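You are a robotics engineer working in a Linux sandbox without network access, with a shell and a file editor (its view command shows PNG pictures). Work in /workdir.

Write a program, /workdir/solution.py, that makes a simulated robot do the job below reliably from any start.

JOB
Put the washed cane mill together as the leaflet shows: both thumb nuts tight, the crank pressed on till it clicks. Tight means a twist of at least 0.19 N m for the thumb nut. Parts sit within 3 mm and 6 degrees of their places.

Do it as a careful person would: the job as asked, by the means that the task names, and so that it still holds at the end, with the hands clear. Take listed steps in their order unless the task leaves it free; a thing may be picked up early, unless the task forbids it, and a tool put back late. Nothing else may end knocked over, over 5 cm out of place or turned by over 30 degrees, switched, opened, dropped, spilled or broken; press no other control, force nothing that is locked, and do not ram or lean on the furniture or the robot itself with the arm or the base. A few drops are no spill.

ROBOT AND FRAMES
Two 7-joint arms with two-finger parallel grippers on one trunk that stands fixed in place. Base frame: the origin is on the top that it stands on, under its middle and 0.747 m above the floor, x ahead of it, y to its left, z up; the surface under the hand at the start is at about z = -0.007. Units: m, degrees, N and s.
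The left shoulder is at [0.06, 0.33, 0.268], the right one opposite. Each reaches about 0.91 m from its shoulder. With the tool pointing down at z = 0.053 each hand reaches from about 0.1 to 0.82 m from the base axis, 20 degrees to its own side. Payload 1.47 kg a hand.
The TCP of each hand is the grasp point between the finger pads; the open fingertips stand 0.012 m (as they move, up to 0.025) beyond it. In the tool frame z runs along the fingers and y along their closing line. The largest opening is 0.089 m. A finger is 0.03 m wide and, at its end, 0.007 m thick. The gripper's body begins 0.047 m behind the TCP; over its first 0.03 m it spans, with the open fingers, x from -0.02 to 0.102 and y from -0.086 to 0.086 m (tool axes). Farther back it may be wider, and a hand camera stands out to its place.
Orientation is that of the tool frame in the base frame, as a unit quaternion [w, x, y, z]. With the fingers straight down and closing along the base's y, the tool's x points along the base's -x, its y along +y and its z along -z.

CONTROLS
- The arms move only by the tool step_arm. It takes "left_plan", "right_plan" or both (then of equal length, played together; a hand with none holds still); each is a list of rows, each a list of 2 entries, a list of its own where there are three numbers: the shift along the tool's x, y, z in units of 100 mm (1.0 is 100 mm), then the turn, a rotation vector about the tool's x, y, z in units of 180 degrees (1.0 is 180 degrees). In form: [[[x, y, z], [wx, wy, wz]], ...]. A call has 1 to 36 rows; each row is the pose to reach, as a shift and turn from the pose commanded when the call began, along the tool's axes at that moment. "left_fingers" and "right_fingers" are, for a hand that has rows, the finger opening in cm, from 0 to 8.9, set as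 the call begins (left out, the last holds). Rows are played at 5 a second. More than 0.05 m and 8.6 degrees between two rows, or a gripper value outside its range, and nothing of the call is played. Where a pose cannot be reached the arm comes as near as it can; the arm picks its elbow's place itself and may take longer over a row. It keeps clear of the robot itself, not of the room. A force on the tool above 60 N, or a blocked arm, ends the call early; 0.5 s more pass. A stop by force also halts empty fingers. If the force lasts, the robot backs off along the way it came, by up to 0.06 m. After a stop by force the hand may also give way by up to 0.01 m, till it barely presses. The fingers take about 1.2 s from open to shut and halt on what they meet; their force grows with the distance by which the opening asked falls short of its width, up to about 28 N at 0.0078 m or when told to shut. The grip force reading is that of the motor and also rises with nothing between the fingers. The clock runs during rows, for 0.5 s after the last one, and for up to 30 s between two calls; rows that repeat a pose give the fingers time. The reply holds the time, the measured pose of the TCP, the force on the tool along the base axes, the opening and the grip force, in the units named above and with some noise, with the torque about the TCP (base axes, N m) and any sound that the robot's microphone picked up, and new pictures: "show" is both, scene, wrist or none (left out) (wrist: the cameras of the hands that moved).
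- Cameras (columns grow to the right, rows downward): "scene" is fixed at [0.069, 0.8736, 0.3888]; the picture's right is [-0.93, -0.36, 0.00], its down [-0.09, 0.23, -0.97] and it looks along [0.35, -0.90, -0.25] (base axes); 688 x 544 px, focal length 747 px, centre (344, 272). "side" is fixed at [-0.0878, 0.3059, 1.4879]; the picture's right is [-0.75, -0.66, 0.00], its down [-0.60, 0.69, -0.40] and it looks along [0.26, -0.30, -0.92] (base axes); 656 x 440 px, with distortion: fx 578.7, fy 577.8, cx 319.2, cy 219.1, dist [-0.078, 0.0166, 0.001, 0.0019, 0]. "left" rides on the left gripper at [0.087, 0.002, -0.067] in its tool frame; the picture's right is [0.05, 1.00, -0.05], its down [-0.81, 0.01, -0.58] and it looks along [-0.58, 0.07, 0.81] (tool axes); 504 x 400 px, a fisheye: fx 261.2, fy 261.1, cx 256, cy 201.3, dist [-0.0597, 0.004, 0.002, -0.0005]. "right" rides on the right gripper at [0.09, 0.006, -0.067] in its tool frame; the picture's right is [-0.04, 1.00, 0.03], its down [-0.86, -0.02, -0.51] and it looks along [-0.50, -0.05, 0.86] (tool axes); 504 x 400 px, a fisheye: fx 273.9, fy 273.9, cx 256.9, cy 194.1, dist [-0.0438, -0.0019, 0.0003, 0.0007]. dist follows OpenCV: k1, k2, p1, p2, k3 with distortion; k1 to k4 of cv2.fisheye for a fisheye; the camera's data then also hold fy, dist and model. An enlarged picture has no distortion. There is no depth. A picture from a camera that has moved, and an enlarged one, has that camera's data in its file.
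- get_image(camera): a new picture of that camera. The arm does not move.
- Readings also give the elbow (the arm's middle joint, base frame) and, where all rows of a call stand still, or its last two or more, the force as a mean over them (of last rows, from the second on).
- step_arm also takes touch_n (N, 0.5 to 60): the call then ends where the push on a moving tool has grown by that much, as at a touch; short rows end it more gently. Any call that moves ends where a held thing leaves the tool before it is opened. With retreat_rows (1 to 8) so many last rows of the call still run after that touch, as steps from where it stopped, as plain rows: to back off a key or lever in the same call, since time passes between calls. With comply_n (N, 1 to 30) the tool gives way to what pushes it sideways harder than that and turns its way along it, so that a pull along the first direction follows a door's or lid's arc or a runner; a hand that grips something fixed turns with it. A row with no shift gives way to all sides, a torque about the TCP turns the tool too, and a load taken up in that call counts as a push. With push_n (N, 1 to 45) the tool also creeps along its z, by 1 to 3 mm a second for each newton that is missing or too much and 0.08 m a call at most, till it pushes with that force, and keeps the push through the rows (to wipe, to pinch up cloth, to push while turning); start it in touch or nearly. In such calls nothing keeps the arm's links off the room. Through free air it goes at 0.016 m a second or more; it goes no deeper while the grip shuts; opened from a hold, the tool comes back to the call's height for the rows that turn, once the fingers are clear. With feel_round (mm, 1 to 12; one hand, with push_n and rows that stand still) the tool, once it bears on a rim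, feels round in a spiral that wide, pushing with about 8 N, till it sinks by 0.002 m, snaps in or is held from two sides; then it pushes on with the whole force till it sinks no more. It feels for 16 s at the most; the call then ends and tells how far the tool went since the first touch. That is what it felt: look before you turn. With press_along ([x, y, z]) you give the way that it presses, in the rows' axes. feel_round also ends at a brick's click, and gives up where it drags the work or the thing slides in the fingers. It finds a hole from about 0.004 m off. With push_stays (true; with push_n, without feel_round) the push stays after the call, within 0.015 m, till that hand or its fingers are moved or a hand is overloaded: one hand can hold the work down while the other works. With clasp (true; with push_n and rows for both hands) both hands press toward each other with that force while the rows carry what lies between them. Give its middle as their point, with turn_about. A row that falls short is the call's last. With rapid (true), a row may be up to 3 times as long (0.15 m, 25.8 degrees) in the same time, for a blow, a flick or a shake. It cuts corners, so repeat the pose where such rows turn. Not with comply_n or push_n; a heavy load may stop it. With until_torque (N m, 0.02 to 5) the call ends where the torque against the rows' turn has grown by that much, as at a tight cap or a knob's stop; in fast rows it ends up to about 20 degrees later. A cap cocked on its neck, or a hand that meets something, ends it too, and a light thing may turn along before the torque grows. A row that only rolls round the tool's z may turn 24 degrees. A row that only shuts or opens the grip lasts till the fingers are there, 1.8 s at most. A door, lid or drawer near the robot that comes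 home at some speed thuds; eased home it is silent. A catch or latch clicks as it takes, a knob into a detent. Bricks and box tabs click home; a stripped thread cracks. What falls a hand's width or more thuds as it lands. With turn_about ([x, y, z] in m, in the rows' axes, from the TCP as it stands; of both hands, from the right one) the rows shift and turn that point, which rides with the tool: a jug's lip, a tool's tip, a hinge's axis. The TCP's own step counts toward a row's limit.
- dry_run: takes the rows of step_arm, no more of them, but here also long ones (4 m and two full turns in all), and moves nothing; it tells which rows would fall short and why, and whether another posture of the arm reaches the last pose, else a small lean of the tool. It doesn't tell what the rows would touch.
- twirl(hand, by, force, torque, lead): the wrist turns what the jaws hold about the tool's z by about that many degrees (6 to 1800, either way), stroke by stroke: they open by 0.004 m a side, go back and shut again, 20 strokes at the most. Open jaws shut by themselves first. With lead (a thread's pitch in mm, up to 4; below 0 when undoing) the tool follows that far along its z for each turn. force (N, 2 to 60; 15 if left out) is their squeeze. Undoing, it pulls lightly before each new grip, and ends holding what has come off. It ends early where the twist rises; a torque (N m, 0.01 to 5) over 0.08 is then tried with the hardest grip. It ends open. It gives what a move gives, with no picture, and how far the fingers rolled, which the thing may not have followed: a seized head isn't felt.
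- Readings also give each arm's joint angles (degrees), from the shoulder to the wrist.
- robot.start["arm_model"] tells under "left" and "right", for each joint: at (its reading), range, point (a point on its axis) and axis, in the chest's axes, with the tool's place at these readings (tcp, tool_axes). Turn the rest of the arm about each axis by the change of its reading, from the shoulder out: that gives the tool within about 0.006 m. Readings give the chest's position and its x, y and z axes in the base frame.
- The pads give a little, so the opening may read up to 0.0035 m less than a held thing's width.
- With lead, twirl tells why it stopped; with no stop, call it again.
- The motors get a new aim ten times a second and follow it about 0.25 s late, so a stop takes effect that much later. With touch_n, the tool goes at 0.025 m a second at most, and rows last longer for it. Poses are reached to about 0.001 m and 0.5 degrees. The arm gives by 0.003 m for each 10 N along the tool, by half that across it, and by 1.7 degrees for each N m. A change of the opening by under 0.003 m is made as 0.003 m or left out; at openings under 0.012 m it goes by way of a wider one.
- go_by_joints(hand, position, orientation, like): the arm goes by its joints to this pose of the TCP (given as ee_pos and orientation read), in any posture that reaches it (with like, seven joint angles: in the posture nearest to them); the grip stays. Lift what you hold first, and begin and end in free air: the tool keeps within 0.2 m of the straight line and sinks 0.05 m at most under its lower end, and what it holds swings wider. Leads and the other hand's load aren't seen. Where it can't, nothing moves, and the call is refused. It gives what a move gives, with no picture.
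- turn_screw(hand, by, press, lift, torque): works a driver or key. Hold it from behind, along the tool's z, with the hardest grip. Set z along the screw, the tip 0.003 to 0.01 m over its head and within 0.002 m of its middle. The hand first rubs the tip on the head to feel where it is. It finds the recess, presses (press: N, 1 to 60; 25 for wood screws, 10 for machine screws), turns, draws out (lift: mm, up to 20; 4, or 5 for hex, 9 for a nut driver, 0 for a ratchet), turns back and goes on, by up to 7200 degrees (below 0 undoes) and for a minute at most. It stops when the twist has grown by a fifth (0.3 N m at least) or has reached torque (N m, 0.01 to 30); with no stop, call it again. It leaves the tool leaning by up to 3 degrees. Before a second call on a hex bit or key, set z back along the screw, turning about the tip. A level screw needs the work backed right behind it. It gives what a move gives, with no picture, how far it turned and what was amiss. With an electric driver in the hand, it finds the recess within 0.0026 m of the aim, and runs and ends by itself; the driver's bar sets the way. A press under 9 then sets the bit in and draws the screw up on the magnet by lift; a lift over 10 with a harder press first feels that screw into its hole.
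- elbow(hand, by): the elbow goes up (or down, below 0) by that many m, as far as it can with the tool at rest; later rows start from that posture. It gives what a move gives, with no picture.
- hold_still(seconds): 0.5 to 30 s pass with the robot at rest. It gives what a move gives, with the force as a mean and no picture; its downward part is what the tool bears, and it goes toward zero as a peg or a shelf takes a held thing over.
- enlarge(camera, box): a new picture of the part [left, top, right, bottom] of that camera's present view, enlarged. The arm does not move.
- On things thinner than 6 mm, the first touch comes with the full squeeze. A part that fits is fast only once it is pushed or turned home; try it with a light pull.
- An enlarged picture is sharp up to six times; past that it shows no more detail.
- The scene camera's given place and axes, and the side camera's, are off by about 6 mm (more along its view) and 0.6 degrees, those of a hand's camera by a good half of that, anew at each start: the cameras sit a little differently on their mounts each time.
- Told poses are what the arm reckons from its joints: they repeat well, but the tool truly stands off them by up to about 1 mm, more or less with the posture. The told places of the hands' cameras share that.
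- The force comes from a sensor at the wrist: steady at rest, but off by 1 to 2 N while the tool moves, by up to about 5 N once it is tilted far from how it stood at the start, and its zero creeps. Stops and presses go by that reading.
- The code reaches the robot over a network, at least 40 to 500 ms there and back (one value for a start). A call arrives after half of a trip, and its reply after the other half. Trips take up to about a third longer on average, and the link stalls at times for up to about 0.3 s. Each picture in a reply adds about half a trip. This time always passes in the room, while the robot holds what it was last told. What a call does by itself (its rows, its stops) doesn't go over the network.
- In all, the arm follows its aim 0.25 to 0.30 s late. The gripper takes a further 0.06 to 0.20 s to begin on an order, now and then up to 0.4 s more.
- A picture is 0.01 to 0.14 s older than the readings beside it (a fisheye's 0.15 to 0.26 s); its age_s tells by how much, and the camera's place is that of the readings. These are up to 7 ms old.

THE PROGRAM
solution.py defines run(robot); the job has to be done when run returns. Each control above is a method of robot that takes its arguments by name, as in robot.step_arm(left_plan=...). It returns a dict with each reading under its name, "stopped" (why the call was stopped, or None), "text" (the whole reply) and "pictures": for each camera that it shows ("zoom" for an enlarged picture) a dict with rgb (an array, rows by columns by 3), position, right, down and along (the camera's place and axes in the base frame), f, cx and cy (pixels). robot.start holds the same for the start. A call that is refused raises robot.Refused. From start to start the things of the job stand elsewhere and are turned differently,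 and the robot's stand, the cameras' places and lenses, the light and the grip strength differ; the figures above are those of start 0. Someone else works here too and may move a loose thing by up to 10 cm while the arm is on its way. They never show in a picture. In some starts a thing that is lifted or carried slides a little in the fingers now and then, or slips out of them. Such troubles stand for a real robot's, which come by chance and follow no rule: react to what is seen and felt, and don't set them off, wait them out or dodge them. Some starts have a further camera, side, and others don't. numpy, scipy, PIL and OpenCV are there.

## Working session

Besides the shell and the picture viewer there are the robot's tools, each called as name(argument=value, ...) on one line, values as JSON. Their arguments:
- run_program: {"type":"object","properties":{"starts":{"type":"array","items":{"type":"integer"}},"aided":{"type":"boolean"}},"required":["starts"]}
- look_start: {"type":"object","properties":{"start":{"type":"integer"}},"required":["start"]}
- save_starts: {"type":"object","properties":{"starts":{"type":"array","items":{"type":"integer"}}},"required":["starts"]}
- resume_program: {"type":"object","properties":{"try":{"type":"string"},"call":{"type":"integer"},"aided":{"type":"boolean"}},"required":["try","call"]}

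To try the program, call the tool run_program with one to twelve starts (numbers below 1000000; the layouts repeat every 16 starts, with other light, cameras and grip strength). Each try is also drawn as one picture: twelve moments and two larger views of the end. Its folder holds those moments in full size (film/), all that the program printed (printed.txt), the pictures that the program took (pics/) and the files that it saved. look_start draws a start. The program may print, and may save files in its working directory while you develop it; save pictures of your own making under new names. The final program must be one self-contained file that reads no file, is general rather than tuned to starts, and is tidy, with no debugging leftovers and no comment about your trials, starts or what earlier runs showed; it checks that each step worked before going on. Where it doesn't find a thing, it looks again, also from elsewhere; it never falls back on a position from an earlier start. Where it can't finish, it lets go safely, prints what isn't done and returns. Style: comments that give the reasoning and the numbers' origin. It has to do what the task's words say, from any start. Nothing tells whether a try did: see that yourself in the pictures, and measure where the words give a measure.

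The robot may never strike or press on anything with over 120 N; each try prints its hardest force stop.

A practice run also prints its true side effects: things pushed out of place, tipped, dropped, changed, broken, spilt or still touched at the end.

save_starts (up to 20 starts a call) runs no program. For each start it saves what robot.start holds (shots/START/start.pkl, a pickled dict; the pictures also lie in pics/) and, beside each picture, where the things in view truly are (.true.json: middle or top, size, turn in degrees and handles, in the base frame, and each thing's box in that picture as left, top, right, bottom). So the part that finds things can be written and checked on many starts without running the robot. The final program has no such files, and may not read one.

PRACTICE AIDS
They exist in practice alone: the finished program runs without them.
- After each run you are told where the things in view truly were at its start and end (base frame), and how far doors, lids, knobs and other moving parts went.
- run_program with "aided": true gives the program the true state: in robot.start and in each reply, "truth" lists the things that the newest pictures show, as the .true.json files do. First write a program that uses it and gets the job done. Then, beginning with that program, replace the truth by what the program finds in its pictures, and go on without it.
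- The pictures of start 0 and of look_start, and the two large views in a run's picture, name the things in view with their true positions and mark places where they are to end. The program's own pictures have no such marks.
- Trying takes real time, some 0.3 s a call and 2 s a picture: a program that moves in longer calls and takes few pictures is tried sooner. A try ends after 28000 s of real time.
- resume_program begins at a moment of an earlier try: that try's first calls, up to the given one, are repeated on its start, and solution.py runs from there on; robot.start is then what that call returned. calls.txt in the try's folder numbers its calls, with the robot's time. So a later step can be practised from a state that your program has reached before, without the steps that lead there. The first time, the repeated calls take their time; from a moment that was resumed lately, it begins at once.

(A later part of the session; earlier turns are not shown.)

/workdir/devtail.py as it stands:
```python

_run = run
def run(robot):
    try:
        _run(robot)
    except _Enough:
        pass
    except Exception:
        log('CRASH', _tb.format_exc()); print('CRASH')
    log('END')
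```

```bash
cd /workdir && wc -l src/* && cat build.sh
```

```text
   86 src/a_geom.py
  214 src/b_solids.py
  156 src/c_parts.py
  137 src/d_vision.py
  167 src/e_search.py
  244 src/f_arm.py
  143 src/g_scene.py
  155 src/h_plan.py
  172 src/i_crew.py
  326 src/j_job.py
 1800 total
#!/bin/bash
# build.sh dev ["python lines"]  |  build.sh final
cd /workdir
if [ "$1" = final ]; then cat src/*.py | grep -v '#D$' > solution.py
else (cat src/*.py devhooks.py; echo "$2"; cat devtail.py) > solution.py; fi
python3 -c "import solution" && wc -l solution.py
```

```bash
cd /workdir && cat src/j_job.py
```

```text
# ----------------------------------------------------------------------------
# The job
# ----------------------------------------------------------------------------

HOVER = 0.007       # the last look is taken this far above the first possible touch
FIRM = 15           # newtons that take a part over its chamfer without shifting it in the fingers
CARRIES = 10        # a step is given up after so many
# A part finds its hole from 0.8 mm off. One camera errs mostly along its line of sight, so the tries (mm) spread that way.
TRIES = ((0, 0), (-1, 0), (1, 0), (-0.5, 0.7), (-0.5, -0.7), (0.5, 0.7), (0.5, -0.7), (-2, 0), (2, 0), (0, 0))
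PITCH = 1.25
TIGHT = 0.26


class Job(Crew):
    def __init__(self, robot):
        super().__init__(robot)
        self.steps = leaflet()

    def goal(self, step):
        mill = self.scene.mill
        return pose(mill.T[:3, :3], mill.world(step.place))

    def choose(self, step):
        """The next carry toward this step: straight to its place, by way of the table, or to clear the way."""
        planners = [Planner(self, part) for part in self.scene.loose() if part.kind is step.kind]
        if not planners:
            raise Trouble(f"no {step.kind.name} is to be seen")
        goal = Stop(self.goal(step), planners[0].turns, final=True)
        carry = cheapest(planner.route([goal]) for planner in planners)
        if carry.cost > 2 * HOP + 2:
            carry = cheapest(planner.route([goal], list(planner.resting_stops())) for planner in planners)
        if carry.arm:
            return carry
        wanted = planners[0].part
        ends = np.vstack([Body(wanted.shape, T, wanted.size).world(wanted.shape.skin) for T in (wanted.T, goal.T)])
        for other in sorted(set(self.scene.loose()) - {wanted}, key=lambda other: other.distance(ends).min())[:4]:
            without, mover = Planner(self, wanted, other), Planner(self, other)
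            if without.route([goal], list(without.resting_stops())).arm and (carry := mover.route(list(mover.resting_stops()))).arm:
                return carry
        raise Trouble(f"the fingers can't get at the {step.kind.name}")

    def locate(self, part, view):
        """Fits a part that lies on the table to a close picture; returns the move from its former pose."""
        before, middle = part.T, part.middle
        self.scene.likeness(part, [view], give=(0.004, 0.004, 0.001))
        log('locate', part.kind.name, part.likeness, part.seen, (part.middle - middle) / MM, 'tilt', angle(part.T[:3, 2], Z), 'z', (part.bottom - self.scene.level) / MM)  #D
        if (twin := self.scene.true_twin(part, [view])) is not part and twin.likeness > LIKELY:
            self.scene.parts[self.scene.parts.index(part)] = twin
            raise Trouble(f"the {part.kind.name} looks different from near by")
        if part.likeness < FAINT:
            raise Lost(part, "isn't where it was seen")
        part.square_up()
        if part.kind.turns in (1, 2):
            return part.T @ invert(before)
        return shift(part.middle - middle) @ swing(before[:3, 2], part.T[:3, 2], middle)

    def take(self, carry):
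        scene, part, arm, grasp, tool = self.scene, carry.planner.part, carry.arm, carry.grasp, carry.tool
        lift = carry.planner.lift(part.T)
        self.travel(arm, shift(lift * Z) @ tool)
        arm.settle(grasp.width + 2 * GAP)
        self.review(arm, part.middle, part)
        # The last look comes with the pads' corners 15 mm above the part's top: someone may have moved it till then.
        tips = apply(tool, fingertip(grasp.width) * Z)[2] - 0.016 * abs(tool[2, 0])
        for height in (lift, min(part.world(part.shape.skin)[:, 2].max() + 0.015 - tips, lift)):
            if height < lift:
                arm.move(shift(height * Z) @ tool)
            for view in scene.showing(part, [arm.close_up(part)], 0.4):
                tool = self.locate(part, view) @ tool
        # The part has been seen better than when the grasp was chosen: the hand may have to stay a little higher.
        rises = np.arange(0, 0.0021, 0.0005)
        room = scene.room(apply(tool, grasp.hand[:, :3]) + rises[:, None, None] * Z, grasp.hand[:, 3], scene.bodies(part))
        if room.max() < -0.0003:
            raise Trouble(f"there is less room round the {part.kind.name} than it seemed")
        tool = shift(rises[np.argmax(room >= -0.0003)] * Z) @ tool
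        arm.move(shift((height - 0.008) * Z) @ tool)
        if arm.feel_to(tool, 6, step=0.004):
            log('touch at pick', (arm.T[:3, 3] - tool[:3, 3]) / MM)  #D
            if arm.T[2, 3] > tool[2, 3] + 0.002:
                raise Trouble(f"the fingers met something on the way to the {part.kind.name}")
            tool = shift(0.001 * Z) @ arm.aim
            arm.move(tool)
        arm.settle(0)
        log('closed', arm.width / MM, 'for', grasp.width / MM, arm.force)  #D
        if not -0.004 < arm.width - grasp.width < 0.003:
            arm.settle(max(arm.width, grasp.width) + 2 * GAP)
            raise Lost(part, "isn't between the fingers")
        # The pads have centred the part and squared it up, so it sits as planned.
        arm.held, arm.hold, arm.grasp = part, invert(tool) @ part.T, grasp
        arm.rise(lift)
        self.measure_hold(arm)

    def measure_hold(self, arm):
        """Sees how the part sits in the hand. It can slide along the pads and pivot round their closing line."""
        part = arm.held
        view = arm.close_up(part)
        before, axes, pivot = arm.T @ arm.hold, arm.T[:3, :3], part.world(arm.grasp.grip.corners.mean(0))

        def tried(move):
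            trial = Part(part.kind, move @ before, part.size)
            self.scene.likeness(trial, [view], 0.003, (0.002, 0.0004, 0.001), (1, 3, 2), axes, instead_of=part)
            return trial

        best = tried(np.eye(4))
        if best.likeness < LIKELY:
            moves = [shift(axes @ (x, 0, z)) for x in (-0.005, 0, 0.005) for z in (-0.005, 0, 0.005, 0.01)]
            moves += [turn(axes[:, 1], degrees, pivot) for degrees in np.arange(-45, 46, np.degrees(0.005 / part.radius))]
            best = max(map(tried, moves), key=lambda trial: trial.likeness)
        log('hold', best.likeness, best.seen, (best.middle - part.middle) @ axes / MM, turn_vector(best.T @ invert(before)) @ axes)  #D
        if best.likeness > FAINT:
            part.T, arm.hold = best.T, invert(arm.T) @ best.T

    def bring(self, arm, stops, slack=0.0012):
        """Carries the held part to above the best of these stops, and returns the pose that it is to have there."""
        planner = Planner(self, arm.held)

        def best(stops):
            grasp = Grasp(arm.grasp.grip, invert(arm.hold), arm.grasp.width)
            costs = np.concatenate([planner.costs(arm, stop, grasp, slack) for stop in stops])
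            if np.isinf(costs.min()):
                raise Trouble(f"the {arm.held.kind.name} can't be put there as it is held")
            return np.concatenate([stop.poses for stop in stops])[costs.argmin()]

        T = best(stops)
        self.travel(arm, shift(planner.lift(T) * Z) @ T @ invert(arm.hold))
        arm.settle()
        self.measure_hold(arm)
        self.review(arm, T[:3, 3], arm.held)
        return best([Stop(T, 1)])

    def let_go(self, arm):
        part, arm.held = arm.held, None
        arm.settle(arm.grasp.width + 2 * GAP)
        return part

    def set_down(self, arm, stops, slack=0.002):
        T = self.bring(arm, stops, slack)
        arm.move(shift(0.012 * Z) @ T @ invert(arm.hold))
        self.measure_hold(arm)
        arm.move(shift(0.004 * Z) @ T @ invert(arm.hold))
        arm.feel_to(shift(-0.003 * Z) @ T @ invert(arm.hold), 3)
        log('down', (arm.held.T[:3, 3] - T[:3, 3]) / MM, arm.force)  #D
        self.let_go(arm)
        self.withdraw(arm)

    def withdraw(self, arm):
        height = self.scene.ceiling - min(arm.T[2, 3] - 0.03, arm.held.bottom if arm.held else np.inf)
        if height > 0.003:
            arm.rise(height)

    def as_seen(self, arm, step, T):
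        """The arm stands up to a millimetre off its readings, and its camera with it.
        So the place is found again in that camera, from the mill round it."""
        scene = self.scene
        plate = next(s for s in self.steps if s.kind is TOP_PLATE)
        on_plate = plate.part and step.kind in (BUSH, CRANK)
        host, nominal = (plate.part, self.goal(plate)) if on_plate else (scene.mill, scene.mill.T)
        seen, view = Part(host.kind, nominal, host.size), arm.look(ball(T[:3, 3], 0.065))
        support = fit(seen, [view], scene.bodies(host), 0.003, (0.001, 0.001, 0.0005), (0.15, 0.15, 0.3))
        log('host', support, seen.seen, ((seen.T @ invert(nominal) @ T)[:3, 3] - T[:3, 3]) / MM)  #D
        return seen.T @ invert(nominal) @ T if support > 0.45 and seen.seen > 50 else T

    def fit_part(self, arm, step, stop):
        scene, part, aside = self.scene, arm.held, np.zeros(3)
        if step.kind is SHORT_ROLLER:
            # Its teeth must meet the gaps of the middle roller's, and its body passes those by only a millimetre.
            middle = next(s.part for s in self.steps if s.kind is LONG_ROLLER)
            stop = Stop(stop.T @ turn(Z, 180 / TEETH - bearing(middle.T[:3, 0] @ scene.mill.T[:3, :3])), TEETH, final=True)
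            aside = 0.004 * np.sign(step.place[0]) * scene.mill.T[:3, 0]
        T = self.bring(arm, [stop])
        above = shift((step.entry * part.size * MM + HOVER) * Z)
        arm.move(shift(aside + (part.T[2, 3] - T[2, 3]) * Z) @ T @ invert(arm.hold))
        arm.move(shift(aside) @ above @ T @ invert(arm.hold))
        arm.sounds = ""
        place = self.insert(arm, step, T)
        if step.kind is NUT:
            self.screw_on(arm, place)
        elif step.kind is CRANK:
            self.press_on(arm, place)
        else:
            self.let_go(arm)
            arm.rise(0.035)
            if not self.sits(part, place, [arm.close_up(part)]):
                self.withdraw(arm)
                if not self.sits(part, place, self.views_round(part)):
                    raise Trouble(f"the {part.kind.name} sits askew") if part.likeness > FAINT else Lost(part, "fell out")
        step.part, part.fitted = part, True
        self.withdraw(arm)

    def insert(self, arm, step, T):
        """Lowers the held part into its place, which it returns. Where it meets the rim, it tries again close by."""
        part, above = arm.held, shift((step.entry * arm.held.size * MM + 0.003) * Z)
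        for x, y in TRIES:
            self.measure_hold(arm)
            place, across = self.as_seen(arm, step, T), arm.T[:3, 1]
            tool = shift((x * np.cross(Z, across) + y * across) * MM) @ place @ invert(arm.hold)
            arm.move(above @ tool)
            # A chamfer often gives way just as the touch ends the move: so go on while the part still sinks.
            before, home = np.inf, place[2, 3] + step.proud * MM
            while home < part.T[2, 3] < before - 0.0007:
                before = part.T[2, 3]
                arm.feel_to(shift(-0.002 * Z) @ tool, FIRM)
                log('in', (x, y), (part.T[:3, 3] - place[:3, 3]) @ np.array([np.cross(Z, across), across, Z]).T / MM, arm.force @ arm.T[:3, :3])  #D
            # The hand may also have got down because the part gave way in the fingers.
            self.measure_hold(arm)
            if part.T[2, 3] < home + 0.0005 and angle(part.T[:3, 2], Z) < 5:
                return place
            arm.move(above @ tool)
        raise Trouble(f"the {step.kind.name} won't go in")

    def screw_on(self, arm, place):
        """Turns the nut down till the wrist feels it tight. One that binds early or never bites is taken off again."""
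        nut, arm.held = arm.held, None
        while True:
            reply = arm.call("twirl", hand=arm.side, by=720, force=15, torque=TIGHT, lead=PITCH)
            proud = (arm.T @ arm.hold)[2, 3] - place[2, 3]
            log('twirl', reply['stopped'], ((arm.T @ arm.hold)[:3, 3] - place[:3, 3]) / MM, arm.sounds)  #D
            if reply["stopped"] or proud < -0.003:
                break
        if "torque asked for" in (reply["stopped"] or "") and proud < 0.003:
            nut.T = place
            return
        for _ in range(2):
            arm.call("twirl", hand=arm.side, by=-1500, force=25, lead=-PITCH)
            if arm.width < arm.grasp.width + GAP:
                arm.held = nut
                break
        raise Trouble("the thumb nut doesn't run down its thread")

    def press_on(self, arm, place):
        """The pads would slide on the hub before the catch takes, so the shut fingertips press on its top."""
        crank = self.let_go(arm)
        arm.rise(0.035)
        arm.settle(0)
        over = arm.aim
        arm.feel_to(pose(over[:3, :3], place[:3, 3] + (HUB * crank.size * MM + fingertip(0) - 0.003) * Z), 4)
        for force in (15, 25, 35, 45, 45):
            arm.press(force)
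            log('press', force, (arm.T[2, 3] - fingertip(0) - place[2, 3]) / MM - HUB * crank.size, arm.sounds)  #D
            if clicked := "snap" in arm.sounds or "click" in arm.sounds:
                break
        arm.move(over)
        arm.settle(WIDEST)
        self.sits(crank, place, [arm.close_up(crank)])
        if not clicked:
            raise Trouble("the crank didn't click")

    def views_round(self, part):
        front = -self.scene.mill.T[:3, 1]
        return [self.stand_over(part.middle, 0.32, Z + 0.6 * turn(Z, side)[:3, :3] @ front).close_up(part) for side in (-50, 50)]

    def sits(self, part, place, views):
        """Whether the pictures show the part in its place, with a margin to the job's 3 mm and 6 degrees."""
        self.scene.likeness(part, views, give=(0.001, 0.001, 0.003), lean=(2, 2, 5))
        log('sits', part.kind.name, part.likeness, part.seen, (part.T[:3, 3] - place[:3, 3]) / MM, part.turned_from(place))  #D
        askew = angle(part.T[:3, 2], Z) if part.kind.turns == TEETH else part.turned_from(place)
        return part.likeness > FAINT and norm(part.T[:3, 3] - place[:3, 3]) < 0.0028 and askew < 5

    def advance(self, step):
        """Makes one carry toward this step."""
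        self.seek()
        if not any(part.kind is step.kind for part in self.scene.loose()):
            self.survey(fallen=True)
        self.checkpoint()  #D
        carry = self.choose(step)
        log('== carry', step.name, '|', carry.planner.part.kind.name, carry.planner.part.middle / MM, carry.arm.side, 'cost', carry.cost, 'w', carry.grasp.grip.width, 'lean', angle(carry.tool[:3, 2], -Z), angle((carry.stop.T @ carry.grasp.T)[:3, 2], -Z), 'final' if carry.stop.final else carry.stop.T[:3, 3])  #D
        self.take(carry)
        if carry.stop.final:
            self.fit_part(carry.arm, step, carry.stop)
        else:
            self.set_down(carry.arm, [carry.stop])

    def clear_hands(self):
        for arm in self.arms:
            self.withdraw(arm)
            if arm.held:
                self.set_down(arm, list(Planner(self, arm.held).resting_stops()), slack=0.004)

    def attempt(self, *actions):
        """Does these things in turn, and tells whether all went well."""
        try:
            for action in actions:
                action()
        except Trouble as trouble:
            print("Setback:", trouble)
            log('TROUBLE', trouble)  #D
            if isinstance(trouble, Lost):
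                self.scene.forget(trouble.part)
            return False
        return True

    def park_both(self):
        """The arm that is further out goes first, since the other may have to swing past its place."""
        for arm in sorted(self.arms, key=lambda arm: -arm.T[1, 3] * np.sign(arm.shoulder[1])):
            self.park(arm)

    def look_round(self):
        self.park_both()
        self.find_mill()
        self.calibrate()
        self.survey()

    def assemble(self):
        if not any(self.attempt(self.look_round) for _ in range(3)):
            return
        for step in self.steps:
            for _ in range(CARRIES):
                if not step.part:
                    self.attempt(self.clear_hands, functools.partial(self.advance, step))
            if not step.part:
                return

    def finish(self):
        if not any(self.attempt(self.clear_hands, self.park_both) for _ in range(3)):
            print("Not done: hands clear")
        for step in self.steps:
            if not step.part:
                print("Not done:", step.name)


def run(robot):
    job = Job(robot)
    try:
        job.assemble()
    finally:
        job.finish()
```

```bash
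cd /workdir && cat src/a_geom.py src/b_solids.py src/c_parts.py
```

```text
import collections
import contextlib
import functools
import itertools

import cv2
import numpy as np
from scipy.optimize import least_squares
from scipy.sparse.csgraph import dijkstra
from scipy.spatial import ConvexHull
from scipy.spatial.transform import Rotation

cv2.setNumThreads(1)

MM = 0.001
X, Y, Z = np.eye(3)


# ----------------------------------------------------------------------------
# Poses: 4 x 4 matrices, metres and degrees
# ----------------------------------------------------------------------------

def norm(v):
    return np.sqrt(dot(v, v))


def unit(v):
    v = np.asarray(v, float)
    return v / np.maximum(norm(v), 1e-12)[..., None]


def dot(a, b):
    return np.einsum("...i,...i", a, b)


def wrap(degrees, period=360.0):
    return (degrees + period / 2) % period - period / 2


def angle(a, b):
    return np.degrees(np.arccos(np.clip(dot(unit(a), unit(b)), -1, 1)))


def bearing(v):
    return np.degrees(np.arctan2(v[..., 1], v[..., 0]))


def pose(R=np.eye(3), p=(0, 0, 0)):
    T = np.eye(4)
    T[:3, :3], T[:3, 3] = R, p
    return T


def shift(v):
    return pose(p=v)


def turn(axis, degrees=None, about=(0, 0, 0)):
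    """A turn round an axis through a point; without degrees, the axis's length gives them."""
    vector = np.asarray(axis, float) if degrees is None else unit(axis) * degrees
    R = cv2.Rodrigues(np.radians(vector))[0]
    return pose(R, about - R @ about)


def turn_vector(T):
    return Rotation.from_matrix(T[..., :3, :3]).as_rotvec(degrees=True)


def swing(a, b, about=(0, 0, 0)):
    """The smallest turn that takes direction a to direction b."""
    return turn(np.cross(a, b) + 1e-12, angle(a, b), about)


def invert(T):
    return np.linalg.inv(T)


def apply(T, points):
    return points @ np.swapaxes(T[..., :3, :3], -1, -2) + (T[..., None, :3, 3] if T.ndim > 2 else T[:3, 3])


def blend(A, B, share):
    R = turn(turn_vector(B @ invert(A)) * share) @ A
    return pose(R[:3, :3], A[:3, 3] + share * (B[:3, 3] - A[:3, 3]))


# ----------------------------------------------------------------------------
# Solids. One description serves twice: its signed distance tells what a hand
# would hit and what hides what, and its edges are fitted to the pictures.
# Lengths in this section are millimetres.
# ----------------------------------------------------------------------------

class Convex:
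    """The hull of some corners, or several copies of it spaced evenly round z."""

    def __init__(self, corners, frame=np.eye(4), copies=1, drawn=True):
        corners = np.array(corners, float)
        self.middle, self.half = (corners.min(0) + corners.max(0)) / 2, np.ptp(corners, axis=0) / 2
        self.frame, self.inverse, self.copies, self.drawn = frame, invert(frame), copies, drawn
        hull = ConvexHull(corners)
        planes = hull.equations
        self.slanted = np.unique(planes[np.abs(planes[:, :3]).max(1) < 0.9999].round(4), axis=0)
        creases = {tuple(sorted(set(hull.simplices[i]) & set(hull.simplices[k])))
                   for i, beside in enumerate(hull.neighbors) for k in beside if planes[i, :3] @ planes[k, :3] < 0.95}
        self.creases = corners[np.array(sorted(creases))]

    def distance(self, points):
        q = apply(self.inverse, points)
        if self.copies > 1:
            r, a = np.hypot(q[:, 0], q[:, 1]), np.radians(wrap(bearing(q), 360 / self.copies))
            q = np.column_stack([r * np.cos(a), r * np.sin(a), q[:, 2]])
        x, y, z = (np.abs(q[:, i] - self.middle[i]) - self.half[i] for i in range(3))
        outside = np.sqrt(np.maximum(x, 0) ** 2 + np.maximum(y, 0) ** 2 + np.maximum(z, 0) ** 2)
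        d = outside + np.minimum(np.maximum(np.maximum(x, y), z), 0)
        for plane in self.slanted:
            d = np.maximum(d, q @ plane[:3] + plane[3])
        return d

    def edges(self, step):
        points, tangents = [], []
        for a, b in self.creases:
            n = int(norm(b - a) / step + 0.1)
            points += [a + (b - a) * (i + 1) / (n + 1) for i in range(n)]
            tangents += [unit(b - a)] * n
        frames = [self.frame @ turn(Z, 360 * i / self.copies) for i in range(self.copies)]
        points, tangents = np.reshape(points, (-1, 3)), np.reshape(tangents, (-1, 3))
        return (np.vstack([apply(F, points) for F in frames]),
                np.vstack([tangents @ F[:3, :3].T for F in frames]))

    def outline(self, eye, step):
        return np.zeros((0, 3)), np.zeros((0, 3))


def box(x, y, z, frame=np.eye(4), drawn=True):
    return Convex(list(itertools.product(x, y, z)), frame, drawn=drawn)


class Lathe:
    """A turned solid; its section is a list of (radius, height), counterclockwise."""

    CELL = 0.15

    def __init__(self, section, frame=np.eye(4), drawn=True):
        self.section = np.array(section, float)
        self.frame, self.inverse, self.drawn = frame, invert(frame), drawn
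        self.sides = [(a, b) for a, b in zip(self.section, np.roll(self.section, -1, 0)) if a[0] + b[0] > 0]
        self.low, self.high = np.array([0, self.section[:, 1].min() - 2]), self.section.max(0) + 2
        self.table = None

    def tabulate(self):
        r, z = np.meshgrid(*(np.arange(lo, hi + self.CELL, self.CELL, dtype=np.float32)
                             for lo, hi in zip(self.low, self.high)), indexing="ij")
        nearest, inside = np.full(r.shape, 1e3, np.float32), np.zeros(r.shape, bool)
        for (r0, z0), (r1, z1) in self.sides:
            dr, dz = r1 - r0, z1 - z0
            t = np.clip(((r - r0) * dr + (z - z0) * dz) / (dr * dr + dz * dz), 0, 1)
            nearest = np.minimum(nearest, np.hypot(r - r0 - t * dr, z - z0 - t * dz))
            if dz:
                inside ^= ((z0 > z) != (z1 > z)) & (r < r0 + (z - z0) * dr / dz)
        self.table = np.where(inside, -nearest, nearest).astype(np.float32)

    def distance(self, points):
        if self.table is None:
            self.tabulate()
        q = apply(self.inverse, points)
        r, z = np.sqrt(q[:, 0] ** 2 + q[:, 1] ** 2), q[:, 2]
        rc, zc = np.minimum(r, self.high[0]), np.clip(z, self.low[1], self.high[1])
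        near = self.table[(rc / self.CELL + 0.5).astype(int), ((zc - self.low[1]) / self.CELL + 0.5).astype(int)]
        beyond = np.sqrt((r - rc) ** 2 + (z - zc) ** 2)
        return np.where(beyond > 0, np.maximum(np.sqrt(near ** 2 + beyond ** 2), beyond + 2), near)

    def placed(self, r, z, azimuth, tangent):
        points = np.column_stack([r * np.cos(azimuth), r * np.sin(azimuth), z + 0 * azimuth])
        return apply(self.frame, points), np.column_stack(tangent) @ self.frame[:3, :3].T

    def edges(self, step):
        rings = []
        for r, z in self.section[self.section[:, 0] > 0]:
            a = np.linspace(0, 2 * np.pi, max(16, int(2 * np.pi * r / step)), endpoint=False)
            rings.append(self.placed(r, z, a, (-np.sin(a), np.cos(a), 0 * a)))
        return [np.vstack(part) for part in zip(*rings)]

    def outline(self, eye, step):
        """The lines along which the outer faces turn away from the eye."""
        e = apply(self.inverse, eye)
        lines = [(np.zeros((0, 3)), np.zeros((0, 3)))]
        for a, b in self.sides:
            n = int(norm(b - a) / step)
            dr, dz = unit(b - a)
            if n and dz > 0.3:
                r, z = (a + ((np.arange(n) + 1) / (n + 1))[:, None] * (b - a)).T
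                cosine = (r + dr / dz * (e[2] - z)) / max(np.hypot(e[0], e[1]), 1e-6)
                ok = np.abs(cosine) < 0.95
                for sign in (-1, 1):
                    az = np.arctan2(e[1], e[0]) + sign * np.arccos(cosine[ok])
                    lines.append(self.placed(r[ok], z[ok], az, (dr * np.cos(az), dr * np.sin(az), dz + 0 * az)))
        return [np.vstack(part) for part in zip(*lines)]


def rod(radius, z0, z1, x=0.0, y=0.0, frame=np.eye(4), drawn=True):
    return Lathe([(0, z0), (radius, z0), (radius, z1), (0, z1)], frame @ shift((x, y, 0)), drawn)


def bore(radius, z0, z1, x=0.0, y=0.0, frame=np.eye(4)):
    """A round hole. It cuts 1 mm beyond its rims, so that no skin is left over its mouth."""
    hole = rod(radius, z0, z1, x, y, frame)
    hole.distance = rod(radius, z0 - 1, z1 + 1, x, y, frame).distance
    return hole


def slot(x, y, z):
    hole = box(x, y, z)
    hole.distance = box(x, y, (z[0], z[1] + 1)).distance
    return hole


class Shape:
    """Solids joined together, less their bores; step is the spacing of the edge points."""

    def __init__(self, solids, bores=(), step=2.0):
        self.solids, self.bores, self.step = solids, bores, step
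        every = [(s.drawn, *s.edges(step)) for s in (*solids, *bores)]
        self.hull = np.vstack([p for _, p, _ in every])
        self.low, self.high = self.hull.min(0), self.hull.max(0)
        self.middle, self.corners = (self.low + self.high) / 2, np.array(list(itertools.product(*zip(self.low, self.high))))
        self.radius, self.skin = norm(self.hull - self.middle).max(), self.hull[::len(self.hull) // 150 + 1]
        drawn = np.concatenate([np.full(len(p), d) for d, p, _ in every]) & (self.distance(self.hull) > -0.2)
        self.points, self.tangents = self.hull[drawn], np.vstack([t for _, _, t in every])[drawn]

    def core(self):
        """Points spread through the inside."""
        points = np.random.default_rng(0).uniform(self.low, self.high, (4000, 3))
        return points[self.distance(points) < -0.5][:200]

    def distance(self, points):
        d = self.solids[0].distance(points)
        for solid in self.solids[1:]:
            d = np.minimum(d, solid.distance(points))
        for bore in self.bores:
            d = np.maximum(d, -bore.distance(points))
        return d

    def hides(self, points, eye, margin=-0.15):
        """Which points have this shape (grown by margin) between them and the eye."""
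        rays = unit(eye - points) + 1e-12
        a, b = (self.low - 1 - margin - points) / rays, (self.high + 1 + margin - points) / rays
        t = np.maximum(np.minimum(a, b).max(1), 0.5)
        end = np.minimum(np.maximum(a, b).min(1), norm(eye - points))
        hidden = np.zeros(len(points), bool)
        live = np.flatnonzero(t < end)
        for i in range(40):
            if not len(live):
                break
            d = self.distance(points[live] + t[live, None] * rays[live]) - margin
            hidden[live[d < 0]] = True
            t[live] += np.maximum(d, 0.5 + 0.12 * i)
            live = live[(d >= 0) & (t[live] < end[live])]
        return hidden

    def seen_edges(self, eye):
        lines = [(self.points, self.tangents)] + [s.outline(eye, self.step) for s in self.solids if s.drawn]
        points, tangents = (np.vstack(part) for part in zip(*lines))
        seen = ~self.hides(points, eye)
        return points[seen], tangents[seen]


class Body:
    """A shape standing somewhere; size is this kit's size against the nominal drawing."""

    def __init__(self, shape, T, size=1.0):
        self.shape, self.T, self.size = shape, T, size

    def world(self, points):
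        return apply(self.T, np.asarray(points, float) * (self.size * MM))

    def local(self, points):
        return (points - self.T[:3, 3]) @ self.T[:3, :3] / (self.size * MM)

    @property
    def middle(self):
        return self.world(self.shape.middle)

    @property
    def radius(self):
        return self.shape.radius * self.size * MM

    def distance(self, points, within=0.06):
        """Signed distance in metres; beyond `within`, that of the bounding box will do."""
        q = self.local(points)
        d = norm(np.maximum(np.maximum(self.shape.low - q, q - self.shape.high), 0))
        near = d * (self.size * MM) < within
        if near.any():
            d[near] = self.shape.distance(q[near])
        return d * (self.size * MM)

    def hides(self, points, eye, margin=1.0):
        return self.shape.hides(self.local(points), self.local(eye), margin)


# ----------------------------------------------------------------------------
# The kit's drawings, measured from enlarged pictures, in millimetres at size 1.
# The mill's frame: origin on the table under the middle roller, x toward the
# cup's end, y toward the back. Each part is drawn upright, as it is fitted.
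# ----------------------------------------------------------------------------

DECK, POST_TOP, STUD_TOP, SEAT_FLOOR = 47.3, 130.45, 155.5, 3.7
ROLLERS_X, POSTS_X = (0.0, -54.0, 54.0), (-106.1, 106.1)
SEAT, FEED_SLOT, CHUTE_SLOT = (56.8, -102.3), (-27.05, -42.7, 34.1), (56.9, -53.2, 31.0)
SHANK, FLANGE, STUB, PLATE, CUP_HEIGHT, SPIGOT = 11.32, 7.62, 14.95, 11.2, 30.1, 9.8
SLOT_DEPTH, HUB, HUB_BORE, BOARD, TEETH = 13.25, 21.5, 17.5, 5.7, 14


def socket(x, y, z, half_length):
    """The walls of a slot, the pillar under them, and the slot itself."""
    across = (x - half_length - 3.6, x + half_length + 3.6)
    return ([box(across, (y - 6.55, y + 6.55), (z, z + SLOT_DEPTH)), box(across, (y - 6.55, -40), (4, z), drawn=False)],
            slot((x - half_length, x + half_length), (y - 2.95, y + 2.95), (z, z + SLOT_DEPTH)))


def mill_shape():
    (feed_walls, feed_slot), (chute_walls, chute_slot) = socket(*FEED_SLOT, 24.2), socket(*CHUTE_SLOT, 10.17)
    post = [(0, DECK), (9.42, DECK), (9.42, POST_TOP), (3.74, POST_TOP), (3.74, 153.5), (2.8, STUD_TOP), (0, STUD_TOP)]
    seat = [(0, 0), (32.14, 0), (32.14, 10.4), (27.16, 10.4), (25.27, 8.45), (25.27, SEAT_FLOOR), (0, SEAT_FLOOR)]
    return Shape([box((-121.2, 121.2), (-35.95, 34.1), (2, DECK)), box((-128.3, 128.3), (-59.2, 38.4), (0, 4.2)),
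                  box((-121.2, 121.2), (-47.3, -30), (2, 33.2)), box((-89.6, 89.6), (29.3, 33.7), (42, 52.85)),
                  *feed_walls, *chute_walls, Lathe(seat, shift((*SEAT, 0))),
                  *(Lathe(post, shift((x, 0, 0))) for x in POSTS_X)],
                 [feed_slot, chute_slot, *(bore(9.8, 34.2, DECK, x) for x in ROLLERS_X)], step=3.5)


def roller_shape(height):
    tooth = [(x, side * y, z) for x, y in ((22.5, 2.8), (29.37, 1.5)) for side in (-1, 1) for z in (77.3, 83.4)]
    return Shape([Lathe([(0, 0), (4.5, 0), (5.63, 1.2), (5.63, STUB), (22.6, STUB), (23.6, 15.85), (23.6, 72.8),
                         (23.25, 88.0), (5.63, 88.0), (5.63, height - 1.2), (4.5, height), (0, height)]),
                  Convex(tooth + [(22.5, 0, 72.6), (22.5, 0, 88.1)], copies=TEETH)], step=2.5)


def chute_shape():
    slope = shift((0, 0, 14.5)) @ turn(X, 3.0)
    return Shape([box((-9.5, 9.5), (-1.9, 1.9), (0, 15)), box((-13.2, 13.2), (-42.0, 14.3), (0, 1.9), slope),
                  *(box(x, (-42.0, 14.3), (0, 11.8), slope) for x in ((-13.2, -11.35), (11.35, 13.2)))])


class Grip:
    """Where the pads may go: their closing line, the width there, and the patch between two corners
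    that they bear on. Only a final grip serves to fit the part; the others serve to turn it over.
    What is to be screwed or pressed on must be held with the tool on its axis."""

    def __init__(self, closing, width, corner, opposite, final=True, on_axis=False, cost=0.0):
        self.closing, self.width, self.final, self.on_axis, self.cost = unit(closing), width, final, on_axis, cost
        self.corners = np.array([corner, opposite], float)

    def serves_to_fit(self, tool):
        return self.final and (not self.on_axis or tool[2, 2] < -0.999 and norm(tool[:2, 3]) < 0.002)


class Kind:
    """A sort of part. rests: its directions that may point up as it is laid on the table; falls: further ones after a fall.
    turns: into how many equal turns round its z it looks the same (0: it is round)."""

    def __init__(self, name, count, shape, colours, turns, rests, falls=(), grips=()):
        self.name, self.count, self.shape, self.colours = name, count, shape, colours
        self.turns, self.grips = turns, grips
        self.rests, self.falls = ([turn(Y, 180) if angle(up, -Z) < 1 else swing(up, Z) for up in ups] for ups in (rests, falls))


def roller(name, count, height):
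    return Kind(name, count, roller_shape(height), ("brown", "grey"), TEETH, [Z, (1, 0, 0.086)], [],
                [Grip(Y, 11.3, (0, 0, 90), (0, 0, height - 1.5)), Grip(Y, 47.2, (0, 0, 35), (0, 0, 68), cost=0.5)])


MILL = Kind("mill", 1, mill_shape(), ("green",), 1, [Z])
BUSH = Kind("bush", 6, Shape([Lathe([(6.15, 0), (8.38, 0), (9.46, 1.1), (9.46, SHANK), (13.23, SHANK), (13.23, 18.94),
                                     (7.35, 18.94), (6.15, 17.7)])], step=1.5),
            ("yellow",), 0, [Z, X, (1, 0, 0.37)], [-Z],
            [Grip(Y, 26.5, (0, 0, SHANK), (0, 0, 18.9)), Grip(Y, 18.9, (0, 0, 1), (0, 0, 10), final=False)])
LONG_ROLLER, SHORT_ROLLER = roller("long-axle roller", 1, 137.1), roller("short-axle roller", 2, 112.6)
FEED_PLATE = Kind("feed plate", 1, Shape([box((-23.57, 23.57), (-2.33, 2.33), (0, 69.9))],
                                         [bore(15.2, -2.33, 2.33, 0, 43.4, turn(X, 90))]),
                  ("red",), 2, [Z], [Y, X, -Z],
                  [Grip(Y, 4.7, (-20, 0, 56), (20, 0, 69.9)), Grip(X, 47.1, (0, -2.3, 46), (0, 2.3, 69.9)),
                   Grip(Y, 4.7, (-22, 0, 2), (22, 0, 28), final=False)])
CUP = Kind("cup", 1, Shape([Lathe([(0, 0), (23.45, 0), (24.63, 1.35), (24.63, CUP_HEIGHT), (21.47, CUP_HEIGHT),
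                                   (21.47, 3.9), (0, 3.9)])]),
           ("grey",), 0, [Z], [-Z, X],
           [Grip(Y, 49.3, (0, 0, 13), (0, 0, CUP_HEIGHT)), Grip(Y, 49.3, (0, 0, 2), (0, 0, 18), final=False)])
STRAINER = Kind("strainer", 1, Shape([Lathe([(0, 0), (18.6, 0), (20.75, 1.73), (20.75, SPIGOT), (25.92, SPIGOT),
                                             (25.92, 18.37), (17.8, 18.37), (17.8, 2.6), (0, 2.6)])]),
                ("yellow",), 0, [Z], [-Z, X],
                [Grip(Y, 52.0, (0, 0, SPIGOT), (0, 0, 18.37)), Grip(Y, 41.5, (0, 0, 1.7), (0, 0, 9), final=False)])
CHUTE = Kind("chute", 1, chute_shape(), ("grey",), 1, [(0, 0.364, 1)], [X, -X, (0, 0.052, -1)],
             [Grip(X, 26.4, (0, -30, 14), (0, -2, 25)), Grip((0, 1, 0.052), 56.3, (-13, -14, 14), (13, -14.6, 25), final=False)])
TOP_PLATE = Kind("top plate", 1, Shape([box((-121.2, 121.2), (-19.8, 19.8), (0, PLATE))],
                                       [*(bore(10.1, 0, PLATE, x) for x in ROLLERS_X),
                                        *(bore(4.58, 0, PLATE, x) for x in POSTS_X)], step=3),
                 ("green",), 2, [Z], [Y], [Grip(Y, 39.7, (-16, 0, 0), (16, 0, PLATE))])
NUT = Kind("thumb nut", 2, Shape([Lathe([(4.05, 0), (8.4, 0), (8.4, 4.9), (13.45, 4.9), (13.45, 15.17), (4.05, 15.17)])],
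                                 step=1.5),
           ("grey",), 0, [Z], [-Z, X],
           [Grip(Y, 28.2, (0, 0, 4.9), (0, 0, 15.1), on_axis=True), Grip(Y, 16.8, (0, 0, 0), (0, 0, 4.4), final=False)])
CRANK = Kind("crank", 1, Shape([Lathe([(7.3, 0), (12.27, 0), (12.27, HUB), (0, HUB), (0, HUB_BORE), (6, HUB_BORE), (6, 1.3)]),
                                box((9, 111.9), (-6.95, 6.95), (8.0, 15.3)),
                                Lathe([(0, 15.3), (9.45, 15.3), (9.45, 56.4), (6.6, 59.2), (0, 59.2)], shift((102.6, 0, 0)))]),
             ("red", "brown"), 1, [(-0.028, 1, 0), (-0.028, -1, 0), (-0.08, 0, 1)], [],
             [Grip(Y, 24.5, (0, 0, 3), (0, 0, HUB), on_axis=True), Grip(X, 18.9, (102.6, 0, 22), (102.6, 0, 56), final=False),
              Grip(Z, 7.4, (35, -7, 11.65), (70, 7, 11.65), final=False)])
KINDS = (BUSH, LONG_ROLLER, SHORT_ROLLER, FEED_PLATE, CUP, STRAINER, CHUTE, TOP_PLATE, NUT, CRANK)


class Step:
    """One part's place in the mill's frame, how far above that it first can touch,
    and how proud of it it may stay when merely set on (mm; the job allows 3 in the end)."""

    def __init__(self, kind, where, place, entry, proud=2.2):
        self.kind, self.name, self.place, self.entry, self.proud = kind, f"{kind.name} {where}", np.array(place), entry, proud
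        self.part = None    # the part, once it is seen to sit there


def leaflet():
    sides, plate_top = ("middle", "left", "right"), POST_TOP + PLATE
    roller_foot = DECK + FLANGE - STUB
    rollers = list(zip((LONG_ROLLER, SHORT_ROLLER, SHORT_ROLLER), sides, ROLLERS_X))
    return [*(Step(BUSH, f"in the base ({side})", (x, 0, DECK - SHANK), SHANK) for _, side, x in rollers),
            *(Step(kind, f"in its bush ({side})", (x, 0, roller_foot), STUB) for kind, side, x in rollers),
            Step(FEED_PLATE, "in the wide slot", FEED_SLOT, SLOT_DEPTH),
            Step(CUP, "in its seat", (*SEAT, SEAT_FLOOR), 7),
            Step(STRAINER, "on the cup", (*SEAT, SEAT_FLOOR + CUP_HEIGHT - SPIGOT), SPIGOT),
            Step(CHUTE, "in the small slot", CHUTE_SLOT, SLOT_DEPTH),
            Step(TOP_PLATE, "on the posts", (0, 0, POST_TOP), STUD_TOP - POST_TOP),
            *(Step(BUSH, f"in the top plate ({side})", (x, 0, plate_top - SHANK),
                   roller_foot + kind.shape.high[2] - plate_top + SHANK) for kind, side, x in rollers),
            *(Step(NUT, f"tight on its stud ({side})", (x, 0, plate_top), STUD_TOP - plate_top, proud=10.5)
              for side, x in zip(sides[1:], POSTS_X)),
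            Step(CRANK, "clicked onto the long axle", (0, 0, roller_foot + LONG_ROLLER.shape.high[2] - HUB_BORE), HUB_BORE, proud=5)]


# What is fixed to the table round the mill, in the mill's frame. The two draining boards grow with the kit,
# about middles that stay put; the leaflet's stand and the wall are always the same.
BOARDS = (
    ((-291.2, -19.3, 0),
     Shape([box((-118.5, 118.5), (-90.2, 90.2), (-20, BOARD)), box((-118.5, 118.5), (27.8, 84.8), (3, 22))], step=5)),
    ((308.1, 17.3, 0),
     Shape([box((-133, 134.5), (-105.5, 107.5), (-20, BOARD)), box((-35.3, -12), (51.5, 79.6), (3, 13.4)),
            box((104, 130), (82.1, 95.1), (3, 19.8)), box((106, 124.4), (52.5, 59.7), (3, 20.3)),
            box((-87.4, -78), (-105, -56), (3, 15.1)), box((73.6, 83), (-105, -56), (3, 15.1)),
            box((20.5, 77.2), (58.6, 72.5), (3, 18.9))], [slot((24, 73.7), (62.1, 69.1), (BOARD, 18.9))], step=5)))
FURNITURE = (Shape([Convex([(x, y, z) for x in (119, 551) for y, z in ((202, 0), (351, 266), (370, 0))])], step=10),
             Shape([box((-1000, 1000), (440, 540), (0, 1200))], step=50))
TABLE_X, TABLE_Y = (-630, 620), (-400, 420)
# The robot's own feet, columns and camera pole, in the base frame.
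STANDS = (*(Shape([box((-25, 145), (y - 63, y + 63), (-10, 10)), rod(64, 0, 330, 60, y)], step=10) for y in (-330, 330)),
          Shape([rod(60, -10, 40), Convex([(x + back, y, z) for x in (-35, 35) for y in (-30, 30)
                                           for back, z in ((0, 0), (-95, 820))])], step=10))
```

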